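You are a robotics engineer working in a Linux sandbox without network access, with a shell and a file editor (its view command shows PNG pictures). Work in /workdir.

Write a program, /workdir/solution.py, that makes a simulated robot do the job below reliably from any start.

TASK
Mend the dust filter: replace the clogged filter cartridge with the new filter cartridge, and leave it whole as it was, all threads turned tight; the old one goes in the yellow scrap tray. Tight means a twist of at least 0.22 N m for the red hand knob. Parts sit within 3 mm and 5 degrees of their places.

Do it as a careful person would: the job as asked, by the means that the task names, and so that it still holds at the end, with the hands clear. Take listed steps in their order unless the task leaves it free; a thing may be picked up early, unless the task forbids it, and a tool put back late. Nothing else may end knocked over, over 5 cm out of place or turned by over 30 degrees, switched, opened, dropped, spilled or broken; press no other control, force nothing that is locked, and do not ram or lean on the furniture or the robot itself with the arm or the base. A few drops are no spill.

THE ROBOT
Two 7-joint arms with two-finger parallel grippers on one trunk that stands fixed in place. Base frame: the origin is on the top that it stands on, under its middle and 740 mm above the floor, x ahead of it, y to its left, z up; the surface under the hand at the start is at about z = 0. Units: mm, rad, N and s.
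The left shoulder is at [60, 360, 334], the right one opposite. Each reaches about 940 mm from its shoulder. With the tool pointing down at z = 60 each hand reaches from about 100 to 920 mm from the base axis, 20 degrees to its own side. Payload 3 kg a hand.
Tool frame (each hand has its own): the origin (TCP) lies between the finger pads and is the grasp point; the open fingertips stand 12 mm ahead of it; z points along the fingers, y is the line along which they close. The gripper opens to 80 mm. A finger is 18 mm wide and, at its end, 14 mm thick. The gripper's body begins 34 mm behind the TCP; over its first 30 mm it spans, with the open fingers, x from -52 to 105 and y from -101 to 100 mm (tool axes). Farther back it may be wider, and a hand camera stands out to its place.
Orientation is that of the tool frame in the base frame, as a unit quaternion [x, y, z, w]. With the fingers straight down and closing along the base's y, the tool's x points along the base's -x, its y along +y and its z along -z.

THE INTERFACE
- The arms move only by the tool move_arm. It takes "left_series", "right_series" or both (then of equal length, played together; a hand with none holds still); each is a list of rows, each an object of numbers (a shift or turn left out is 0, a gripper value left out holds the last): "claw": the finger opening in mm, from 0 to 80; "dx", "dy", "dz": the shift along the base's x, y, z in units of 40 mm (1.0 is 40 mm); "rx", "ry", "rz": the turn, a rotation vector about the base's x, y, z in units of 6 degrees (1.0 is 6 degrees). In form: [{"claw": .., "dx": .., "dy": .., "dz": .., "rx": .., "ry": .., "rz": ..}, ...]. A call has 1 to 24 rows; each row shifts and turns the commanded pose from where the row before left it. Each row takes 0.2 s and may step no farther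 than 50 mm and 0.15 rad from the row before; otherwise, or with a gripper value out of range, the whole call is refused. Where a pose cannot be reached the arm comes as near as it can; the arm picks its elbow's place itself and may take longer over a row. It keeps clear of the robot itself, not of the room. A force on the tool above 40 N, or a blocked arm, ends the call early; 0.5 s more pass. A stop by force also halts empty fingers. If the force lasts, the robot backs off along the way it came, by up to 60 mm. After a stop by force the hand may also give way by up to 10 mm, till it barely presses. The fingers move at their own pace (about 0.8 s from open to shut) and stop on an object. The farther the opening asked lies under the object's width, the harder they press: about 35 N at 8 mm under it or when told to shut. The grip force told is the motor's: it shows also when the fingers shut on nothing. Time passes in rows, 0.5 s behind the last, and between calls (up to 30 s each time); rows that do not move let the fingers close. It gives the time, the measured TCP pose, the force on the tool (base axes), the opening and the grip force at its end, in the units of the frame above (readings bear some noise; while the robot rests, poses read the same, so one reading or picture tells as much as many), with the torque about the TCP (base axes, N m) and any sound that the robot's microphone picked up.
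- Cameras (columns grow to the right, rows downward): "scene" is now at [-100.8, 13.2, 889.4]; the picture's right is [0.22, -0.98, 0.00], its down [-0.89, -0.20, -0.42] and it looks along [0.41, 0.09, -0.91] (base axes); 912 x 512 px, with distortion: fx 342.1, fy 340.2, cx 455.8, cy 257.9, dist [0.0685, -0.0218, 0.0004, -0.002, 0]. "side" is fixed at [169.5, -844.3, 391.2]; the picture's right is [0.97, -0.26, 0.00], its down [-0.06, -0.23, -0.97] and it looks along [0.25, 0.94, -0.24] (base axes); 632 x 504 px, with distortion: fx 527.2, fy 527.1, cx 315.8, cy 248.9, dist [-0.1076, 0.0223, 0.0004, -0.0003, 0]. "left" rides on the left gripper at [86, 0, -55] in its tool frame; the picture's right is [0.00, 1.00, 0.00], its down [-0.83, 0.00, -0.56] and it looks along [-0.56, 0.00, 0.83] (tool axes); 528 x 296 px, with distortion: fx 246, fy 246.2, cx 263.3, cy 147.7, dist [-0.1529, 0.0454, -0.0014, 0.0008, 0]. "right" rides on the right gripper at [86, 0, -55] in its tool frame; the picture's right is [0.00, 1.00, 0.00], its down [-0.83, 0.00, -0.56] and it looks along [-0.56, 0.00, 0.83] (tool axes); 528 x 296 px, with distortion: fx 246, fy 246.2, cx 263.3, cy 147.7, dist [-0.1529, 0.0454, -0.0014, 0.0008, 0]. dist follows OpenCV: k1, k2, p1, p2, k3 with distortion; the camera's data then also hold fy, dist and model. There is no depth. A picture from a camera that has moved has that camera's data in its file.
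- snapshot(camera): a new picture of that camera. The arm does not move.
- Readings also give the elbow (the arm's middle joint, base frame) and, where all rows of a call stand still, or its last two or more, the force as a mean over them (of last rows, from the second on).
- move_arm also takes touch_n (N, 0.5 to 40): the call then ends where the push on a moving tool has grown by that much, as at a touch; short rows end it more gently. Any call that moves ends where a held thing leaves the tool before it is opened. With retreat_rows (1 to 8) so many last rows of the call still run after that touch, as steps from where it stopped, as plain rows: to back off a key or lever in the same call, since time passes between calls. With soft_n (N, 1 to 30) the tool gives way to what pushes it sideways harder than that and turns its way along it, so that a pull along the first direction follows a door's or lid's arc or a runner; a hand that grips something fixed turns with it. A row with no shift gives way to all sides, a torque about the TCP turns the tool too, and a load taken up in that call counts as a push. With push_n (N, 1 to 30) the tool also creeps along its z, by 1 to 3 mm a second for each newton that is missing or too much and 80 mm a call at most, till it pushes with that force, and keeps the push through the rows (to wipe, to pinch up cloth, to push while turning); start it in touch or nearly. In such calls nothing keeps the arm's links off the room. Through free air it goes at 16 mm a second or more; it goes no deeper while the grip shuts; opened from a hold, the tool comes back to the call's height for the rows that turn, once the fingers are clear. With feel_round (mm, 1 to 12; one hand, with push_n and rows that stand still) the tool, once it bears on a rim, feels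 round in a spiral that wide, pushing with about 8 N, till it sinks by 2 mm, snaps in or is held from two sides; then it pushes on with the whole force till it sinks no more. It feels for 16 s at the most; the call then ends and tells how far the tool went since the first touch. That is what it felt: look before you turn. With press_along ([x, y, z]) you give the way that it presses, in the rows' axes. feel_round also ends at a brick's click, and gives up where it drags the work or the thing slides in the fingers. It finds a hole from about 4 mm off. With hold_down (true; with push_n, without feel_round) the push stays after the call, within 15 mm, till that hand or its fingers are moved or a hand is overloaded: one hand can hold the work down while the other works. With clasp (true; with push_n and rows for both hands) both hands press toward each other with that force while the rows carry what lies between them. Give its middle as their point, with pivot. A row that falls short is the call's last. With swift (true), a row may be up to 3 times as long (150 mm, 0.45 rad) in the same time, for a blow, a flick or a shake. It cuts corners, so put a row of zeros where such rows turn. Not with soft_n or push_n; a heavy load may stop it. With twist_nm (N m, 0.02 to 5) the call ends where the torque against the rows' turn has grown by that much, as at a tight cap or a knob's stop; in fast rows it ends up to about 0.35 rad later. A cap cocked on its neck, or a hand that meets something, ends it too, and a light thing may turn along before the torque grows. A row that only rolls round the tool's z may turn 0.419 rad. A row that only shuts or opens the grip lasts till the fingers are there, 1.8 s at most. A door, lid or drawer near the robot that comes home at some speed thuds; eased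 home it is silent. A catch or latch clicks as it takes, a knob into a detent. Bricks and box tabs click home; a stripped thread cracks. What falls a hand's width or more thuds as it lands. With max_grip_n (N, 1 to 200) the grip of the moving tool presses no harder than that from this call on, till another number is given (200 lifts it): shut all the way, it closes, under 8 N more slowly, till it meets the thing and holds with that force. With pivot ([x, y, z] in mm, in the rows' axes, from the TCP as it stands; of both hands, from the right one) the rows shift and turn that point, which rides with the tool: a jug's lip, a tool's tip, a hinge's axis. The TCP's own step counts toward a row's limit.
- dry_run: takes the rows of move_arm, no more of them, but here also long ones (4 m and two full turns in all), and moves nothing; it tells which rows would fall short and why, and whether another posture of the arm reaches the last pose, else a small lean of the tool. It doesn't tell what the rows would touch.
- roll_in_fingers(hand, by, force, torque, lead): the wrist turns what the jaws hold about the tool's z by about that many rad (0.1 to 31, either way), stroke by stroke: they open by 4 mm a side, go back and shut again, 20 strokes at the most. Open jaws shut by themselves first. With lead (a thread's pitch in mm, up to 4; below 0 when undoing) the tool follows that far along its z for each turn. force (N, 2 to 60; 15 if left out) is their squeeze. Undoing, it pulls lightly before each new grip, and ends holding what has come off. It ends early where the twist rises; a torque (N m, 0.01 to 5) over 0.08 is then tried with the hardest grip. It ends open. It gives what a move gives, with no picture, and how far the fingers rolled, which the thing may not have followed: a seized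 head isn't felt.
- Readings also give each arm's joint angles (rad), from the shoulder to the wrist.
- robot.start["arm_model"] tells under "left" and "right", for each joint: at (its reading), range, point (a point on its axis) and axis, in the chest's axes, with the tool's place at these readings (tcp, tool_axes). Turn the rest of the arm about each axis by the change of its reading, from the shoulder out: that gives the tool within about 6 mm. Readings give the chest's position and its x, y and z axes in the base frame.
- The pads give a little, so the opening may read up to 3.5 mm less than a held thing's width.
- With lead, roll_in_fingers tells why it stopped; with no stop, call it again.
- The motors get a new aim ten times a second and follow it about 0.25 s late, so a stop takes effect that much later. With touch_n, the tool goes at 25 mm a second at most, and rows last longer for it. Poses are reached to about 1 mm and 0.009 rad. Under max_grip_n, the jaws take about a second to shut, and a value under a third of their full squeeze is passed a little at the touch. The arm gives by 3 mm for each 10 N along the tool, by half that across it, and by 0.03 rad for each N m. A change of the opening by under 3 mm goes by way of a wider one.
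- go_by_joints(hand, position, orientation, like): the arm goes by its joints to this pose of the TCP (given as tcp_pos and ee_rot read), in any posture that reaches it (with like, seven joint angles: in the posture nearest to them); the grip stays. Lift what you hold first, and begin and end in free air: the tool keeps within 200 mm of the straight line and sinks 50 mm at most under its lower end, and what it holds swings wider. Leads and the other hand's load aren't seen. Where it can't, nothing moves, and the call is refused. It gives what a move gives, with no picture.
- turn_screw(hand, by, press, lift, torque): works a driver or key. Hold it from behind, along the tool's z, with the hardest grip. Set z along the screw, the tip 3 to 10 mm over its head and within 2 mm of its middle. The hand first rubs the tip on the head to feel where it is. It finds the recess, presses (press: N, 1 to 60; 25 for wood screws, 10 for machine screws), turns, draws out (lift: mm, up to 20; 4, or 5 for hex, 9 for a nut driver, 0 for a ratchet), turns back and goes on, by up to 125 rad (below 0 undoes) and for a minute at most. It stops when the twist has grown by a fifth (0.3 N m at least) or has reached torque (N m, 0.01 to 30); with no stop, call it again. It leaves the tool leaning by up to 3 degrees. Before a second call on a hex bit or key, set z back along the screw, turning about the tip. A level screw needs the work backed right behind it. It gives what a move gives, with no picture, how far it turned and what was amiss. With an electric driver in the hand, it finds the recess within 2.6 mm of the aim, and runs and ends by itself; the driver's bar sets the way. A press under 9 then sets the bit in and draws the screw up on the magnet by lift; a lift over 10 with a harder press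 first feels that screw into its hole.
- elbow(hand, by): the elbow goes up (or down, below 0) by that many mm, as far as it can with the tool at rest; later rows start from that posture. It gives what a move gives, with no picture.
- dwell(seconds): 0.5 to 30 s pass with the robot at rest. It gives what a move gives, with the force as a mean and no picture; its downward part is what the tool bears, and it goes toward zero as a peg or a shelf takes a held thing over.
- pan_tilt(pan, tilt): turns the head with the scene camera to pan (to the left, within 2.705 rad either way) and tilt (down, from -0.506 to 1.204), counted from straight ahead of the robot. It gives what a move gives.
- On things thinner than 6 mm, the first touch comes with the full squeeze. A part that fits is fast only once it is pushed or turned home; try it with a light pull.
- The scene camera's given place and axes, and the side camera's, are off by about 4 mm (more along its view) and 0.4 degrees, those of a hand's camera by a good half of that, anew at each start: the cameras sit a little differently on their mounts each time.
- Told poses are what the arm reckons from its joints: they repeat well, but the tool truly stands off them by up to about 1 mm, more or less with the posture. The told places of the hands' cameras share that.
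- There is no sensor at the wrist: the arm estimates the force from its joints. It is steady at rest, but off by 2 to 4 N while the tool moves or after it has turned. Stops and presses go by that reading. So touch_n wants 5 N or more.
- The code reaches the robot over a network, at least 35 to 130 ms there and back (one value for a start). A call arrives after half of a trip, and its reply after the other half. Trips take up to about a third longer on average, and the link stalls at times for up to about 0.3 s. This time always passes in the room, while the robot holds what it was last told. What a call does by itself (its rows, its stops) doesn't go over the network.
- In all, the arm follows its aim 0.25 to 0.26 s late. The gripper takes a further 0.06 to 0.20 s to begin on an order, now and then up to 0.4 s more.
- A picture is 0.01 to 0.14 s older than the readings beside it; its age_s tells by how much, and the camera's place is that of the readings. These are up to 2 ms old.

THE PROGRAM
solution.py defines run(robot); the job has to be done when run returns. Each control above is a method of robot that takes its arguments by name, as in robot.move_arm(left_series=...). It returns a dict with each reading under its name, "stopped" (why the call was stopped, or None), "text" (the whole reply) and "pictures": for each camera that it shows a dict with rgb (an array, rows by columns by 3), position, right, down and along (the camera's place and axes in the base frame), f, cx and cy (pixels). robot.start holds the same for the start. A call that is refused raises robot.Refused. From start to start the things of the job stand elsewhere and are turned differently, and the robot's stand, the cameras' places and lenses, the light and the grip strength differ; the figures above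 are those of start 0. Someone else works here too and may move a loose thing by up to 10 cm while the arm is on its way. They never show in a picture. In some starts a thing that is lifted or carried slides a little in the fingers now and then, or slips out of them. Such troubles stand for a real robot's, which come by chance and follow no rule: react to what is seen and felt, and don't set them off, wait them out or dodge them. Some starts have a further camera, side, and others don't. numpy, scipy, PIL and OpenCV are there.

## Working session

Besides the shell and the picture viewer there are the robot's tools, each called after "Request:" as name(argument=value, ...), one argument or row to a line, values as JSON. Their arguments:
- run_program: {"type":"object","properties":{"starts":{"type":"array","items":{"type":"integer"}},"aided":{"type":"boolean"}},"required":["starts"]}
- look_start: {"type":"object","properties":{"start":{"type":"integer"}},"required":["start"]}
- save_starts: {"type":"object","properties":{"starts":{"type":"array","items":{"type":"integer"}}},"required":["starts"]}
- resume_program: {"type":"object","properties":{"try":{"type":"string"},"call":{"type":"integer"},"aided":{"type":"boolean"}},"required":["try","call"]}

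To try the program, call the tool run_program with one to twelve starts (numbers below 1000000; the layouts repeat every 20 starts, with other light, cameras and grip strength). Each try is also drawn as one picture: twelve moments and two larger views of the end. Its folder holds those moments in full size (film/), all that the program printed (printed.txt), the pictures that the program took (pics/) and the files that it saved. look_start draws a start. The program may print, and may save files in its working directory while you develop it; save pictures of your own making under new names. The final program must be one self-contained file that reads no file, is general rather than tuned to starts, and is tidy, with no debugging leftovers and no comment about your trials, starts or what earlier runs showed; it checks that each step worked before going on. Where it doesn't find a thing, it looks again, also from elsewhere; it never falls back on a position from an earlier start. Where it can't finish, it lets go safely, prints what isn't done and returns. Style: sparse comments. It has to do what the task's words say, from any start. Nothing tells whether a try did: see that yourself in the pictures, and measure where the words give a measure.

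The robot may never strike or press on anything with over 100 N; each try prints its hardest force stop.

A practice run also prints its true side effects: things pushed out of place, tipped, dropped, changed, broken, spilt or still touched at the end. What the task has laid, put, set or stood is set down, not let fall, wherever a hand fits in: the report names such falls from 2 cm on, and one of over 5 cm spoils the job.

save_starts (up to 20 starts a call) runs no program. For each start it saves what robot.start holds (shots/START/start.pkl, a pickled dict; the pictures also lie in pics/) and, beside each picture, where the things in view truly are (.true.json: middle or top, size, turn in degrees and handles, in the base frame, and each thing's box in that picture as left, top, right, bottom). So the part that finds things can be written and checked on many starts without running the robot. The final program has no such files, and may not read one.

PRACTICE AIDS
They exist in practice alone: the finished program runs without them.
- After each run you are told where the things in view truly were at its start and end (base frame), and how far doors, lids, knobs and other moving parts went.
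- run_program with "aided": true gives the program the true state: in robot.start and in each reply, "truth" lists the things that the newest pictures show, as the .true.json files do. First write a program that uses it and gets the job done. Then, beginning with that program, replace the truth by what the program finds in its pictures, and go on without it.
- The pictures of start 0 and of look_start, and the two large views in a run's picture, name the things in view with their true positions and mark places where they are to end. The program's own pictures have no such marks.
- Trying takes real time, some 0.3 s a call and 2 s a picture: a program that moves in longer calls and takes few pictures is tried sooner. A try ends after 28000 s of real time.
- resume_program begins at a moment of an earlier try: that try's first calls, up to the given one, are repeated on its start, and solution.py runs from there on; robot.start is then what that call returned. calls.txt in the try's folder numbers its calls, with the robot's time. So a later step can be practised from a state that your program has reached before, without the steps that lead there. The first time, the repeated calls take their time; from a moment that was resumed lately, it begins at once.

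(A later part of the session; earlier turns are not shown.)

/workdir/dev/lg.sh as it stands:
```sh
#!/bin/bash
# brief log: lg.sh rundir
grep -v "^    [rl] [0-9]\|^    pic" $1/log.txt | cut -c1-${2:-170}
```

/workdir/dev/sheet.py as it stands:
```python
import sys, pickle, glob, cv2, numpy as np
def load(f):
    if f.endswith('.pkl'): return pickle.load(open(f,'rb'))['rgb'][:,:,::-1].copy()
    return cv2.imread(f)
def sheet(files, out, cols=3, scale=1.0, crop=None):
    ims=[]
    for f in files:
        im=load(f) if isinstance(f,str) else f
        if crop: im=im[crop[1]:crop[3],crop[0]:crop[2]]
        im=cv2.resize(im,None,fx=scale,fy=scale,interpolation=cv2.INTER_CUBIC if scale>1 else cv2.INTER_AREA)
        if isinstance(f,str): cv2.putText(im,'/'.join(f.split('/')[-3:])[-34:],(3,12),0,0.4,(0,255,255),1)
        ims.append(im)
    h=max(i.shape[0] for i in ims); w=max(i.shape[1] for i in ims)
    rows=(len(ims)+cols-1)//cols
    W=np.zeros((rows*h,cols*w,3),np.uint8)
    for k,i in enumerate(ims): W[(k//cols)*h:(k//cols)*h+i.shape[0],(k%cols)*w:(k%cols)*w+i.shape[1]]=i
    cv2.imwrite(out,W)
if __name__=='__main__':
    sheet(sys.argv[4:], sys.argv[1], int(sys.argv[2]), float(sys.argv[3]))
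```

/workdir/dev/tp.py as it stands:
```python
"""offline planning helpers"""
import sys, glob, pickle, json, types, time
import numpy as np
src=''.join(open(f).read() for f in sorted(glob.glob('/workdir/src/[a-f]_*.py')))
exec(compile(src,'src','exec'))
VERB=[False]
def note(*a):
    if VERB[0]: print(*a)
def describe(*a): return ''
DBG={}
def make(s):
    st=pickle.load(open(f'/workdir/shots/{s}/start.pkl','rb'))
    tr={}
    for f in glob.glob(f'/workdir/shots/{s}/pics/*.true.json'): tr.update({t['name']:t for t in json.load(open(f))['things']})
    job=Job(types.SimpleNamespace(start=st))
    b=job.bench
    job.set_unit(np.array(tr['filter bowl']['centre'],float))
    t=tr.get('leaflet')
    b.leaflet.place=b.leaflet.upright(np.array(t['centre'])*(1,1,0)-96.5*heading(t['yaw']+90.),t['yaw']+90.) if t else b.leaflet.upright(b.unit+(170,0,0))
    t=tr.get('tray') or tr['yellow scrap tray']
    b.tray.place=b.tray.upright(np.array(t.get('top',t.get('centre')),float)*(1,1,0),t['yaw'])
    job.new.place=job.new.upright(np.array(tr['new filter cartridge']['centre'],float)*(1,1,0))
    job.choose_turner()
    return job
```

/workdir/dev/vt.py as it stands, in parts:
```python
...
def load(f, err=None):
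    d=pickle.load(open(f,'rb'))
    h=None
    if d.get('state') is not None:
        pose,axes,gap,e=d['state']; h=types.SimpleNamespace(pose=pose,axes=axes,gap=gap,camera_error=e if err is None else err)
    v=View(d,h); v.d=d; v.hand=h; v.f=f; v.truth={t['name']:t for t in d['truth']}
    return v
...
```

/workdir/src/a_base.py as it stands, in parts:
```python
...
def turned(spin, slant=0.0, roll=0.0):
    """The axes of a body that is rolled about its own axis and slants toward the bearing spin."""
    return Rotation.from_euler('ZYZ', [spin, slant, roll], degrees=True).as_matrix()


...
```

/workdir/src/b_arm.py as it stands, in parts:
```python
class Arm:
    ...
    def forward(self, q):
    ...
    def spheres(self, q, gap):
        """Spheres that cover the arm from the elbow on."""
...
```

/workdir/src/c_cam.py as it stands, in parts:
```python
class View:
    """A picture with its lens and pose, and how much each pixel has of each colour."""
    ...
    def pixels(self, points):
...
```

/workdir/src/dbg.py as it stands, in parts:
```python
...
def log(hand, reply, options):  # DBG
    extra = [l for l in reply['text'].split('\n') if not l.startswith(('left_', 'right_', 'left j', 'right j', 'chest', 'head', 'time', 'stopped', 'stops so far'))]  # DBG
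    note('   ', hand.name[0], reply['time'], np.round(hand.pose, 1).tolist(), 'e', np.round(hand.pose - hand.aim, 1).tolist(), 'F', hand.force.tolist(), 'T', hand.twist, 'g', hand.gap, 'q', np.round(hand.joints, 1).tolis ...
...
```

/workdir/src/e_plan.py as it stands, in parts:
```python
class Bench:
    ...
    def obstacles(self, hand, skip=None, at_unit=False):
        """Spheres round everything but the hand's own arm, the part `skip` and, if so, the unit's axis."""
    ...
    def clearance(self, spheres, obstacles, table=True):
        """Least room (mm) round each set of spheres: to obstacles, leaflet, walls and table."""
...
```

```bash
cd /workdir; for s in 0 4 5 6 10; do echo "== $s"; grep -B3 "did not get through" runs/023_start$s/log.txt | grep -v "^--" | cut -c1-235 | head -8; done
```

```text
== 0
    l 230.9 [329.7, 260.0, 399.8, 0.1, 34.1] e [0.0, 0.0, 0.0, 0.0, 0.0] F [0.9, -0.2, 1.3] T 0.07 g 79.9 q [0.2, -0.5, 0.0, 2.3, 0.1, 1.8, 0.2] {'swing': [-0.0, 0.0, 0.0, 0.0, 0.0, 0.0, -0.0]}  
   no swing
    l 236.5 [13.7, 147.1, 311.9, -171.9, 48.3] e [46.4, 17.1, 11.9, 24.9, -1.7] F [1.1, 0.5, -0.4] T -0.44 g 79.9 q [1.6, -0.9, 0.7, 2.8, -0.2, 1.5, -1.0]  stopped in row 24 (left hand): the arm was blocked (upper arm on something outs
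RETRY the left hand did not get through 217.8 236.5
   via hub
   no swing
    l 238.2 [67.1, 165.6, 327.4, -142.8, 45.8] e [-262.9, -94.4, -72.6, -142.8, 11.8] F [1.9, -1.4, 0.2] T -0.27 g 79.9 q [1.3, -0.9, 0.6, 2.8, -0.2, 1.7, -0.9]   ["left hand out of reach, approached as far as the arm can: row 5 (row 5
RETRY the left hand did not get through 217.8 238.2
== 4
    r 280.1 [330.3, -260.1, 400.2, -0.0, 34.0] e [0.0, 0.0, 0.0, 0.0, 0.0] F [-0.4, 2.0, -2.0] T 0.32 g 80.0 q [0.2, -0.5, 0.0, 2.3, 0.1, 1.8, 0.2] {'swing': [-0.0, 0.0, 0.0, -0.0, 0.0, -0.0, -0.0]}  
   no swing
    r 283.7 [21.8, -175.4, 331.8, 106.8, 44.9] e [148.5, -40.1, 31.8, -51.3, -5.1] F [-0.2, -1.1, -1.4] T 0.42 g 80.0 q [1.1, -0.7, 0.6, 2.6, 0.1, 1.9, -0.4]   ["right hand out of reach, approached as far as the arm can: row 15 (row 15
RETRY the right hand did not get through 283.7 279.1
    r 296.7 [330.2, -260.1, 400.0, -0.2, 34.0] e [0.0, 0.0, 0.0, 0.0, 0.0] F [-2.6, -1.2, 0.3] T 0.18 g 80.0 q [0.2, -0.5, 0.0, 2.3, 0.1, 1.8, 0.2] {'swing': [-0.0, -0.0, 0.0, 0.0, 0.0, -0.0, -0.0]}  
   no swing
    r 300.5 [39.7, -184.2, 329.6, 113.1, 45.6] e [117.3, -29.0, 29.6, -45.1, -4.4] F [1.5, -0.5, -1.9] T 0.55 g 80.0 q [1.2, -0.8, 0.6, 2.7, 0.1, 1.9, -0.5]   ["right hand out of reach, approached as far as the arm can: row 16 (row 16:
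RETRY the right hand did not get through 300.5 295.7
== 5
    l 142.9 [330.6, 379.6, 399.8, -0.2, 34.1] e [0.6, -0.4, -0.2, -0.2, 0.1] F [-0.3, 0.5, -0.4] T 0.02 g 80.1 q [-0.0, -0.5, -0.0, 2.4, -0.0, 1.9, -0.1]   
    r 145.9 [471.1, -140.1, 299.9, 100.1, 0.1] e [0.0, 0.0, 0.0, 0.0, 0.0] F [1.1, 0.8, -1.3] T 0.01 g 80.1 q [0.5, -0.2, -0.0, 2.4, -0.0, 1.0, -1.2] {'swing': [0.0, 0.0, -0.0, 0.0, -0.0, -0.0, 0.0]}  
    r 148.3 [470.4, -139.1, 109.8, 100.0, 0.1] e [-0.7, 0.8, 1.8, -0.2, 0.1] F [2.0, 0.6, -2.7] T 0.16 g 80.1 q [0.5, 0.2, -0.0, 2.5, 0.0, 0.4, -1.3]  stopped in row 7 (right hand): the force on the tool passed its limit at 40 N (the r
RETRY the right hand did not get through 148.3 142.9
== 6
    l 196.0 [253.0, 129.7, 300.5, -49.9, 49.7] e [-0.6, 0.5, 0.5, 0.1, -0.3] F [0.0, -0.4, -2.3] T 0.04 g 80.0 q [0.9, -0.1, 0.0, 2.3, 0.0, 1.8, 0.0]   
    l 197.8 [115.2, 97.3, 299.8, -104.1, 50.0] e [0.0, 0.0, 0.0, 0.0, 0.0] F [0.4, -1.5, -4.5] T 0.03 g 80.0 q [1.5, -0.3, 0.1, 2.5, -0.2, 1.8, -0.2] {'swing': [-0.1, -0.0, 0.1, 0.0, 0.0, -0.0, -0.0]}  
    l 200.9 [115.1, 97.4, 192.2, -104.0, 50.1] e [-0.2, 0.1, 21.1, 0.0, 0.1] F [-0.7, -0.8, -4.4] T 0.13 g 80.0 q [2.7, -0.1, -1.2, 2.6, -0.3, 1.5, -0.1]   ["left hand out of reach, approached as far as the arm can: row 5 (row 5: the a
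RETRY the left hand did not get through 187.3 200.9
   no swing
    r 306.4 [-21.4, -192.3, 345.1, 95.1, 42.8] e [287.1, -55.1, 45.1, -77.4, -7.2] F [-4.9, 1.6, -1.8] T 0.15 g 79.6 q [1.1, -0.8, 0.7, 2.6, 0.3, 2.0, -0.3]   ["right hand out of reach, approached as far as the arm can: row 15 (row 15:
    r 307.2 [-21.0, -192.0, 344.9, 94.8, 42.8] e [287.5, -54.8, 44.9, -77.7, -7.2] F [-4.3, 1.6, -2.0] T 0.06 g 79.6 q [1.1, -0.8, 0.7, 2.6, 0.3, 2.0, -0.3]   ["right hand out of reach, approached as far as the arm can: row 1 (row 1: t
RETRY the right hand did not get through 307.2 301.6
== 10
    l 233.6 [330.4, 260.0, 400.2, -0.0, 34.2] e [0.0, 0.0, 0.0, 0.0, 0.0] F [1.4, 1.3, 0.9] T -0.03 g 80.0 q [0.2, -0.5, 0.0, 2.3, 0.1, 1.9, 0.2] {'swing': [-0.0, 0.0, 0.0, -0.0, 0.0, 0.0, -0.0]}  
   no swing
    l 237.3 [100.6, 205.4, 345.4, -75.6, 29.2] e [195.9, 45.4, 45.4, 64.2, 4.2] F [3.3, -1.9, 0.4] T -0.19 g 80.0 q [0.8, -1.0, 0.4, 2.8, 0.2, 1.9, -0.4]  stopped in row 12 (left hand): the arm was blocked (forearm on something outside
RETRY the left hand did not get through 226.8 237.3
    l 255.1 [329.9, 260.3, 400.4, 0.0, 34.0] e [0.0, 0.0, 0.0, 0.0, 0.0] F [-1.5, 1.4, 0.2] T -0.05 g 80.0 q [0.2, -0.5, 0.0, 2.3, 0.1, 1.8, 0.2] {'swing': [-0.0, -0.0, 0.0, -0.0, 0.0, 0.0, -0.0]}  ['hardest press of base, trunk or arm
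   no swing
    l 258.8 [97.4, 205.5, 344.6, -76.9, 29.5] e [192.7, 44.4, 44.6, 63.0, 4.5] F [3.4, -0.9, 0.5] T -0.14 g 80.0 q [0.8, -1.0, 0.4, 2.8, 0.2, 1.9, -0.4]  stopped in row 12 (left hand): the arm was blocked (forearm on something outside)
RETRY the left hand did not get through 248.3 258.8
```

```bash
cd /workdir; for s in 5 8 6; do echo "== $s"; dev/lg.sh runs/023_start$s 125 | sed -n '/INJECT drop bowl/,$p' | head -22; done; echo == 14;  dev/lg.sh runs/023_start14 125 | tail -5; dev/lg.sh runs/023_start14 125 | grep "stance bowl"
```

```text
== 5
INJECT drop bowl [166. -68. 295.  70. -18.]
RETRY the bowl slipped out of the fingers (injected) 197.0 162.1
  sighted bowl [111.4, -205.2, 40.0] slant 90 spin 70 fit 0.21 ERR [-4.6, -5.2, -13.0] tilt 139 dspin 27
  stance bowl [108.4, -200.7, 40.0] slant 90 spin 54 fit 0.20 ERR [-7.6, -0.7, -13.0] tilt 139 dspin 11
  askew bowl [109.0, -200.3, 41.1] slant 85 spin 55 fit 0.21 ERR [-7.0, -0.3, -11.9] tilt 139 dspin 12
  sighted bowl [322.6, -82.7, 102.0] slant 0 spin 3 fit 0.06 ERR [206.6, 117.3, 49.0] tilt 139 dspin 32
  sighted bowl [503.7, -122.7, 54.0] slant 0 spin 9 fit 0.15 ERR [387.7, 77.3, 1.0] tilt 139 dspin -33
  stance bowl [505.4, -136.9, 54.0] slant 0 spin 46 fit 0.02 ERR [389.4, 63.1, 1.0] tilt 139 dspin 3
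  askew bowl [508.8, -141.5, 52.7] slant 15 spin 50 fit 0.05 ERR [392.8, 58.5, -0.3] tilt 139 dspin 7
  sighted bowl [499.8, -42.2, 40.0] slant 89 spin -92 fit 0.13 ERR [383.8, 157.8, -13.0] tilt 139 dspin 8
  stance bowl [487.8, -36.1, 40.0] slant 89 spin -84 fit 0.05 ERR [371.8, 163.9, -13.0] tilt 139 dspin 16
  askew bowl [489.0, -37.9, 42.6] slant 101 spin 24 fit 0.10 ERR [373.0, 162.1, -10.4] tilt 139 dspin -18
  sighted bowl [327.0, -90.9, 94.0] slant 0 spin 0 fit 0.09 ERR [211.0, 109.1, 41.0] tilt 139 dspin 29
  sighted bowl [514.6, -267.6, 40.0] slant 89 spin -93 fit 0.11 ERR [398.6, -67.6, -13.0] tilt 139 dspin 7
  sighted bowl [-114.1, -128.7, 40.0] slant 90 spin 113 fit 0.08 ERR [-230.1, 71.3, -13.0] tilt 139 dspin -1
== 8
INJECT drop bowl [167. 111. 295. -22. -20.]
RETRY the bowl slipped out of the fingers (injected) 190.0 168.8
  sighted bowl [535.6, 71.3, 40.0] slant 89 spin 93 fit 0.18 ERR [468.6, -80.7, -14.0] tilt 180 dspin -28
  stance bowl [536.7, 69.3, 40.0] slant 89 spin 90 fit 0.06 ERR [469.7, -82.7, -14.0] tilt 180 dspin -31
  askew bowl [536.3, 68.4, 41.2] slant 88 spin 157 fit 0.07 ERR [469.3, -83.6, -12.8] tilt 180 dspin 35
  sighted bowl [57.4, 167.9, 54.0] slant 0 spin 13 fit 0.12 ERR [-9.6, 15.9, 0.0] tilt 180 dspin 35
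  sighted bowl [544.9, 103.3, 40.0] slant 89 spin 88 fit 0.23 ERR [477.9, -48.7, -14.0] tilt 180 dspin -33
  stance bowl [555.9, 109.5, 40.0] slant 89 spin 82 fit 0.04 ERR [488.9, -42.5, -14.0] tilt 180 dspin 32
  askew bowl [559.6, 108.7, 42.1] slant 106 spin -114 fit 0.08 ERR [492.6, -43.3, -11.9] tilt 180 dspin -20
  sighted bowl [57.6, 143.4, 40.0] slant 90 spin 46 fit 0.18 ERR [-9.4, -8.6, -14.0] tilt 180 dspin -3
  stance bowl [61.1, 156.8, 54.0] slant 0 spin 4 fit 0.10 ERR [-5.9, 4.8, 0.0] tilt 180 dspin 26
  askew bowl [67.0, 151.4, 75.4] slant 1 spin -111 fit 0.20 ERR [0.0, -0.6, 21.4] tilt 180 dspin -17
  sighted bowl [533.9, 253.5, 40.0] slant 89 spin -95 fit 0.14 ERR [466.9, 101.5, -14.0] tilt 180 dspin -1
   via hub
   refused it found no way there; nothing moved
   no swing
  stance bowl [532.8, 252.0, 40.0] slant 89 spin -82 fit 0.03 ERR [465.8, 100.0, -14.0] tilt 180 dspin 11
  askew bowl [533.1, 251.7, 46.8] slant 90 spin 95 fit 0.04 ERR [466.1, 99.7, -7.2] tilt 180 dspin -26
  sighted bowl [405.7, -500.5, 40.0] slant 89 spin -9 fit 0.08 ERR [338.7, -652.5, -14.0] tilt 180 dspin 12
  sighted bowl [-113.8, -120.5, 40.0] slant 89 spin 91 fit 0.10 ERR [-180.8, -272.5, -14.0] tilt 180 dspin -30
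== 6
INJECT drop bowl [198.  52. 295. -14. -17.]
RETRY the bowl slipped out of the fingers (injected) 173.9 141.4
  sighted bowl [153.2, 248.9, 40.0] slant 89 spin -106 fit 0.19 ERR [-5.8, 12.9, -13.5] tilt 139 dspin -5
RETRY the left hand did not get through 187.3 200.9
  sighted bowl [153.5, 248.0, 40.0] slant 89 spin -91 fit 0.19 ERR [-5.5, 12.0, -13.5] tilt 139 dspin 9
  stance bowl [180.9, 231.1, 40.0] slant 89 spin 0 fit 0.10 ERR [21.9, -4.9, -13.5] tilt 139 dspin 29
  askew bowl [181.1, 230.7, 40.8] slant 86 spin 51 fit 0.10 ERR [22.1, -5.3, -12.7] tilt 139 dspin 8
  sighted bowl [261.2, -292.6, 40.0] slant 89 spin -90 fit 0.12 ERR [102.2, -528.6, -13.5] tilt 139 dspin 10
  stance bowl [256.9, -294.9, 40.0] slant 89 spin -89 fit 0.09 ERR [97.9, -530.9, -13.5] tilt 139 dspin 11
  askew bowl [264.4, -291.3, 43.8] slant 74 spin -175 fit 0.13 ERR [105.4, -527.3, -9.7] tilt 139 dspin -2
  sighted bowl [277.1, -40.7, 102.0] slant 0 spin 16 fit 0.07 ERR [118.1, -276.7, 48.5] tilt 139 dspin -26
  sighted bowl [488.3, -15.4, 40.0] slant 89 spin -89 fit 0.16 ERR [329.3, -251.4, -13.5] tilt 139 dspin 11
  stance bowl [487.9, -9.1, 40.0] slant 89 spin -73 fit 0.06 ERR [328.9, -245.1, -13.5] tilt 139 dspin 27
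  askew bowl [487.4, -8.6, 42.0] slant 90 spin -165 fit 0.06 ERR [328.4, -244.6, -11.5] tilt 139 dspin 7
  sighted bowl [488.5, 82.1, 40.0] slant 89 spin 89 fit 0.13 ERR [329.5, -153.9, -13.5] tilt 139 dspin -25
  stance bowl [503.7, 82.2, 40.0] slant 89 spin 88 fit 0.03 ERR [344.7, -153.8, -13.5] tilt 139 dspin -26
  askew bowl [503.7, 81.9, 39.9] slant 90 spin 179 fit 0.03 ERR [344.7, -154.1, -13.6] tilt 139 dspin -7
  sighted bowl [475.9, -113.7, 54.0] slant 0 spin 19 fit 0.09 ERR [316.9, -349.7, 0.5] tilt 139 dspin -23
  sighted bowl [479.7, -236.3, 54.0] slant 0 spin -7 fit 0.11 ERR [320.7, -472.3, 0.5] tilt 139 dspin 21
  sighted bowl [-153.5, -157.6, 40.0] slant 89 spin -178 fit 0.15 ERR [-312.5, -393.6, -13.5] tilt 139 dspin -5
   via hub
   no swing
== 14
  load new cartridge [278.5, -87.3, 222.5] slant 0 spin 27 fit 0.82 ERR [0.5, 0.7, -1.5] tilt 180 dspin 30 [-1.5  0.3  1.3]
  seat new cartridge -0.5
  seated new cartridge [277.1, -87.4, 77.5] slant 0 spin 0 fit 0.77 ERR [-0.9, 0.6, 0.0] tilt 180 dspin 3
STEP put the bowl back 352.3
  loose bowl -inf None
  stance bowl [344.2, 170.0, 40.0] slant 90 spin 140 fit 0.47 ERR [0.2, 0.0, -0.5] tilt 90 dspin -29
```

```bash
cd /workdir/dev; grep -h -o "hardest press[^']*" ../runs/023_*/log.txt | sort | uniq -c | sort -rn | head -5; grep -h -o "out of reach.*" ../runs/023_start6/log.txt | head -1 | cut -c1-400; grep -h "leaflet \[" ../runs/023_start5/log.txt
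cat > v12.py <<'E'
from vt import *
import json
ims=[]
for s in (0,5):
    st=pickle.load(open(f'/workdir/shots/{s}/start.pkl','rb'))
    tr={}
    for f in glob.glob(f'/workdir/shots/{s}/pics/*.true.json'): tr.update({t['name']:t for t in json.load(open(f))['things']})
    if 'side' not in st['pictures']: continue
    v=View(st['pictures']['side']); t=tr['leaflet']; R=turned(t['yaw']+90.); foot=np.array(t['centre'])*(1,1,0)-96.5*R[:,0]
    im=cv2.resize(np.clip(st['pictures']['side']['rgb'][:,:,::-1]*1.4,0,255).astype(np.uint8),None,fx=3,fy=3,interpolation=cv2.INTER_CUBIC)
    for slope,c in ((0.72,(0,0,255)),(0.58,(0,200,0)),(0.47,(255,0,0))):
        for y in (-210,210):
            p=(v.pixels(foot+np.array([(slope*z,y,z) for z in np.linspace(0,265,12)])@R.T)+.5)*3-.5
            for q in p: cv2.circle(im,tuple(np.int32(q)),2,c,-1)
    p=(v.pixels(foot+np.array([(80,0,130)])@R.T)[0]*3).astype(int)
    ims.append(im[max(p[1]-400,0):p[1]+450,max(p[0]-380,0):p[0]+420])
sheet(ims,'/workdir/v/a.png',2)
E
python3 v12.py
```

```text
    117 hardest press of base, trunk or arm so far: 139 N
     40 hardest press of base, trunk or arm so far: 47 N
     12 hardest press of base, trunk or arm so far: 43 N
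out of reach, approached as far as the arm can: row 5 (row 5: the arm would meet the robot's body; short by 21.0 mm and 0.0 rad)"]
  leaflet [153. -97.  60.] -1 0.38
```

View /workdir/v/a.png

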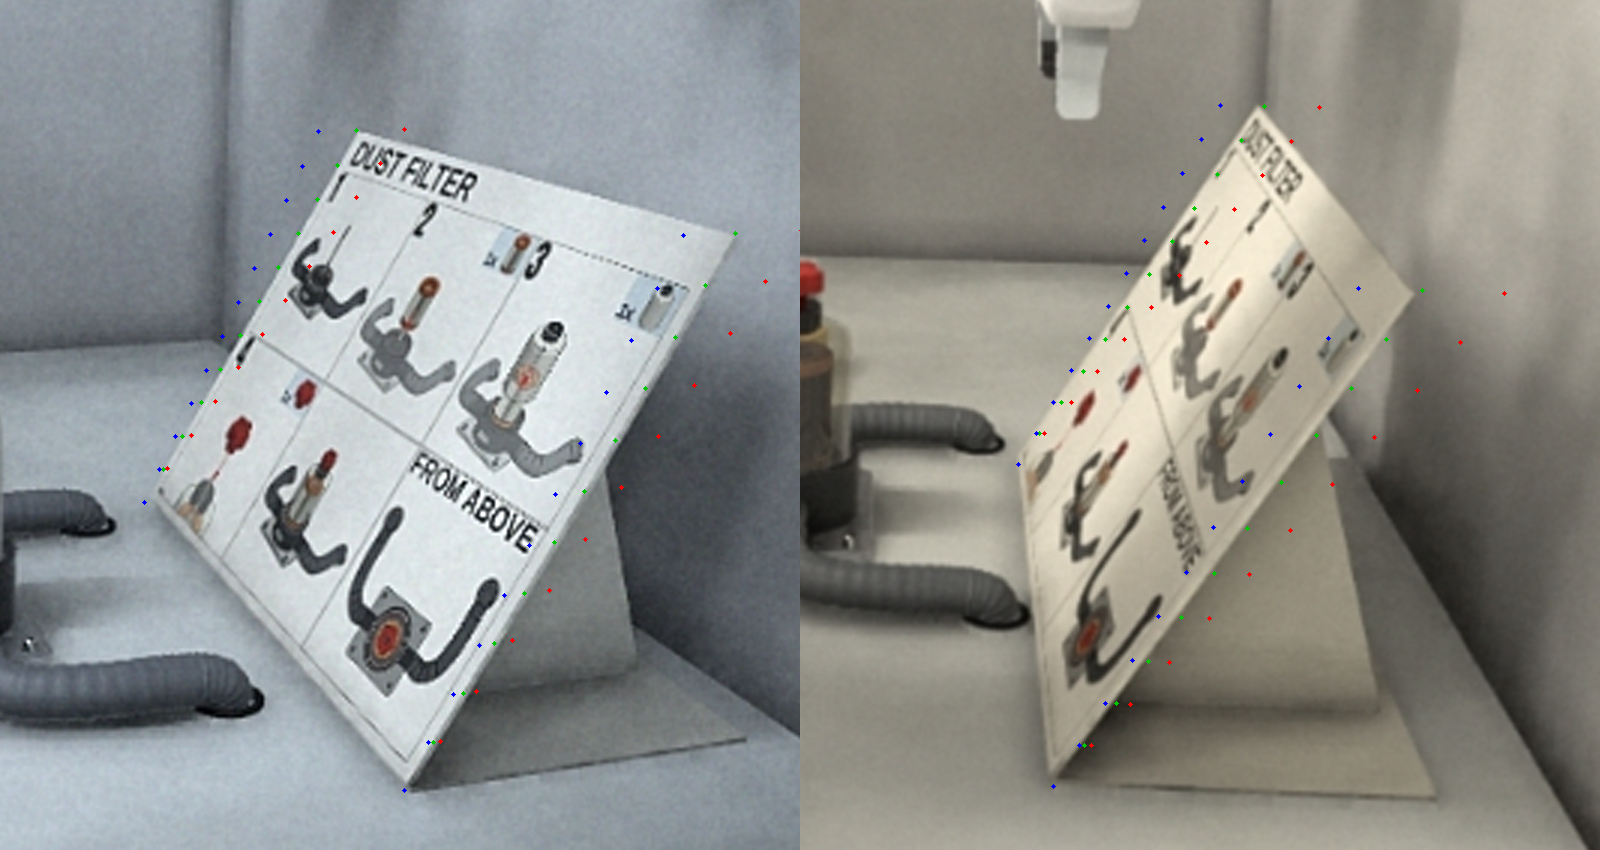

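```bash
cd /workdir/dev; grep -l "hardest press" ../runs/02[123]_*/log.txt; cat > p5.py <<'E'
from tp import *
import re
for r in sorted(glob.glob('/workdir/runs/023_*')):
    s=int(r.split('start')[1]); job=make(s); seen=set()
    for l in open(r+'/log.txt'):
        if 'blocked' in l:
            h=job.hands[l.split()[0]=='l']; q=np.array(eval(l[l.index(' q [')+3:l.index(']',l.index(' q ['))+1]))
            if tuple(q) in seen: continue
            seen.add(tuple(q))
            tcp,ax,pts,jt=h.arm.forward(q[None])
            print(s,h.name,q,'wall',job.bench.unit[1]+610,'elbow',pts[0,3].round(),'axis',jt[0,3].round(2),'p3',pts[0,2].round(),'room',job.bench.clearance(h.arm.spheres(q,80),job.bench.obstacles(h)).round(),l[l.index('blocked'):][:40])
j=make(0); print(j.hands[1].arm.points.round()); print(j.hands[1].arm.axes.round(2))
E
python3 p5.py; grep -h "no swing" -A1 ../runs/022_start52/log.txt | cut -c1-200; grep -h -B3 "no swing" ../runs/022_start52/log.txt | cut -c1-200
```

```text
../runs/023_start10/log.txt
../runs/023_start6/log.txt
0 left [ 1.6 -0.9  0.7  2.8 -0.2  1.5 -1. ] wall 622.0 elbow [ 13. 570. 580.] axis [ 0.75 -0.42  0.5 ] p3 [ 67. 607. 530.] room [-26.] blocked (upper arm on something outside)
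10 left [ 0.8 -1.   0.4  2.8  0.2  1.9 -0.4] wall 572.0 elbow [-120.  499.  569.] axis [0.81 0.49 0.33] p3 [-125.  551.  505.] room [-5.] blocked (forearm on something outside); 
10 left [ 0.8 -1.   0.4  2.8  0.2  1.8 -0.4] wall 572.0 elbow [-120.  499.  569.] axis [0.81 0.49 0.33] p3 [-125.  551.  505.] room [-5.] blocked (forearm on something outside); 
6 left [ 1.  -0.6 -0.6  2.3 -0.   1.8  0.5] wall 572.0 elbow [ 33. 488. 633.] axis [ 0.44  0.84 -0.32] p3 [-37. 510. 595.] room [6.] blocked; the commanded pose is now the m
6 left [ 1.  -0.6 -0.6  2.4 -0.   1.8  0.6] wall 572.0 elbow [ 33. 488. 633.] axis [ 0.44  0.84 -0.32] p3 [-37. 510. 595.] room [6.] blocked; the commanded pose is now the m
6 left [ 1.  -0.6 -0.6  2.3 -0.   1.8  0.6] wall 572.0 elbow [ 33. 488. 633.] axis [ 0.44  0.84 -0.32] p3 [-37. 510. 595.] room [6.] blocked (forearm on something outside); 
[[ 60. 360. 334.]
 [ 60. 360. 334.]
 [ -6. 369. 643.]
 [ 72. 350. 660.]
 [454. 262. 628.]
 [454. 262. 628.]
 [540. 242. 521.]]
[[ 0.    0.   -1.  ]
 [ 0.13  0.99  0.  ]
 [ 0.21 -0.03 -0.98]
 [ 0.23  0.97  0.02]
 [-0.93  0.21  0.29]
 [ 0.22  0.98 -0.  ]
 [ 0.    0.    1.  ]]
   no swing
    l 235.4 [168.6, -86.8, 300.2, -57.0, 55.0] e [0.0, -0.2, 0.2, 0.2, 0.0] F [3.0, -2.0, 0.3] T -0.04 g 79.6 q [0.8, 0.4, 0.5, 1.7, 0.1, 2.0, 0.4]   
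    r 230.4 [330.1, -380.0, 399.2, 0.0, 34.1] e [0.1, 0.0, -0.8, 0.0, 0.1] F [-0.6, 1.3, -0.1] T 0.15 g 80.0 q [-0.0, -0.5, 0.0, 2.4, -0.0, 1.9, -0.1]   
   via hub
    l 231.6 [330.2, 259.9, 400.0, -0.1, 34.0] e [0.0, 0.0, 0.0, 0.0, 0.0] F [3.5, 0.3, 0.9] T -0.25 g 79.6 q [0.2, -0.5, 0.0, 2.3, 0.1, 1.8, 0.2] {'swing': [-0.0, 0.0, 0.0, -0.0, -0.0, 0.0, -0.0]}  
   no swing
```

```bash
cd /workdir; dev/lg.sh runs/023_start2 135 | sed -n '/INJECT drop new/,$p' | grep "loose\|stance" | head -8;  sed -n '/INJECT drop new/,$p' runs/023_start2/log.txt | grep touch_n | cut -c1-110 | awk 'NR%2==0' | head -6; cd dev; P() { grep "pic.*$2" ../runs/023_start$1/log.txt | awk -v s=$1 '{printf "../runs/023_start%d/s%03d.pkl\n",s,$2}' | sed -n "$3"; }; python3 sheet.py ../v/a.png 3 1 $(P 2 "inspect new" 1,3p) $(P 5 "inspect bowl" 1,3p) $(P 8 "inspect bowl" 4,6p)
```

```text
  stance new cartridge [348.4, -126.8, 28.0] slant 90 spin -30 fit 0.75 ERR [-0.6, -0.8, -0.0] tilt 90 dspin -22
  loose new cartridge -0.11 ('left', [325.0, -115.0, 28.0, -27.0, -10.0], np.float64(70.0))
  stance new cartridge [348.5, -126.7, 28.0] slant 90 spin -30 fit 0.76 ERR [-0.5, -0.7, -0.0] tilt 90 dspin -22
  loose new cartridge -inf None
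  loose new cartridge -0.11 ('left', [325.0, -115.0, 28.0, -26.0, -10.0], np.float64(70.0))
  stance new cartridge [348.3, -126.7, 28.0] slant 90 spin -30 fit 0.74 ERR [-0.7, -0.7, -0.0] tilt 90 dspin -22
  loose new cartridge -inf None
  loose new cartridge -0.11 ('left', [325.0, -115.0, 28.0, -26.0, -10.0], np.float64(70.0))
    l 308.2 [325.4, -114.2, 38.5, -26.6, -10.4] e [0.5, 0.4, 10.5, -0.5, -0.4] F [-0.5, 0.9, 4.0] T -0.18 g 77
    l 350.5 [324.4, -114.4, 38.6, -26.2, -10.2] e [0.3, -0.8, 10.6, -0.1, -0.2] F [-0.2, 0.7, 2.5] T 0.03 g 77
    l 391.9 [325.8, -114.7, 38.6, -26.4, -10.6] e [0.1, -0.1, 10.6, -0.1, -0.6] F [-0.7, 1.3, 1.8] T -0.01 g 7
    l 433.7 [324.9, -114.1, 38.2, -26.5, -10.0] e [0.0, 0.5, 10.2, -0.4, 0.0] F [-0.7, -0.8, 3.2] T -0.09 g 76
    l 475.3 [325.1, -114.1, 38.1, -26.4, -10.1] e [0.1, 0.3, 10.1, -0.3, -0.1] F [-0.3, -1.8, 0.3] T -0.07 g 7
    l 516.8 [325.2, -114.6, 38.8, -26.6, -10.3] e [-0.1, -0.0, 10.8, -0.4, -0.3] F [-0.4, 0.7, -0.4] T 0.11 g 
```

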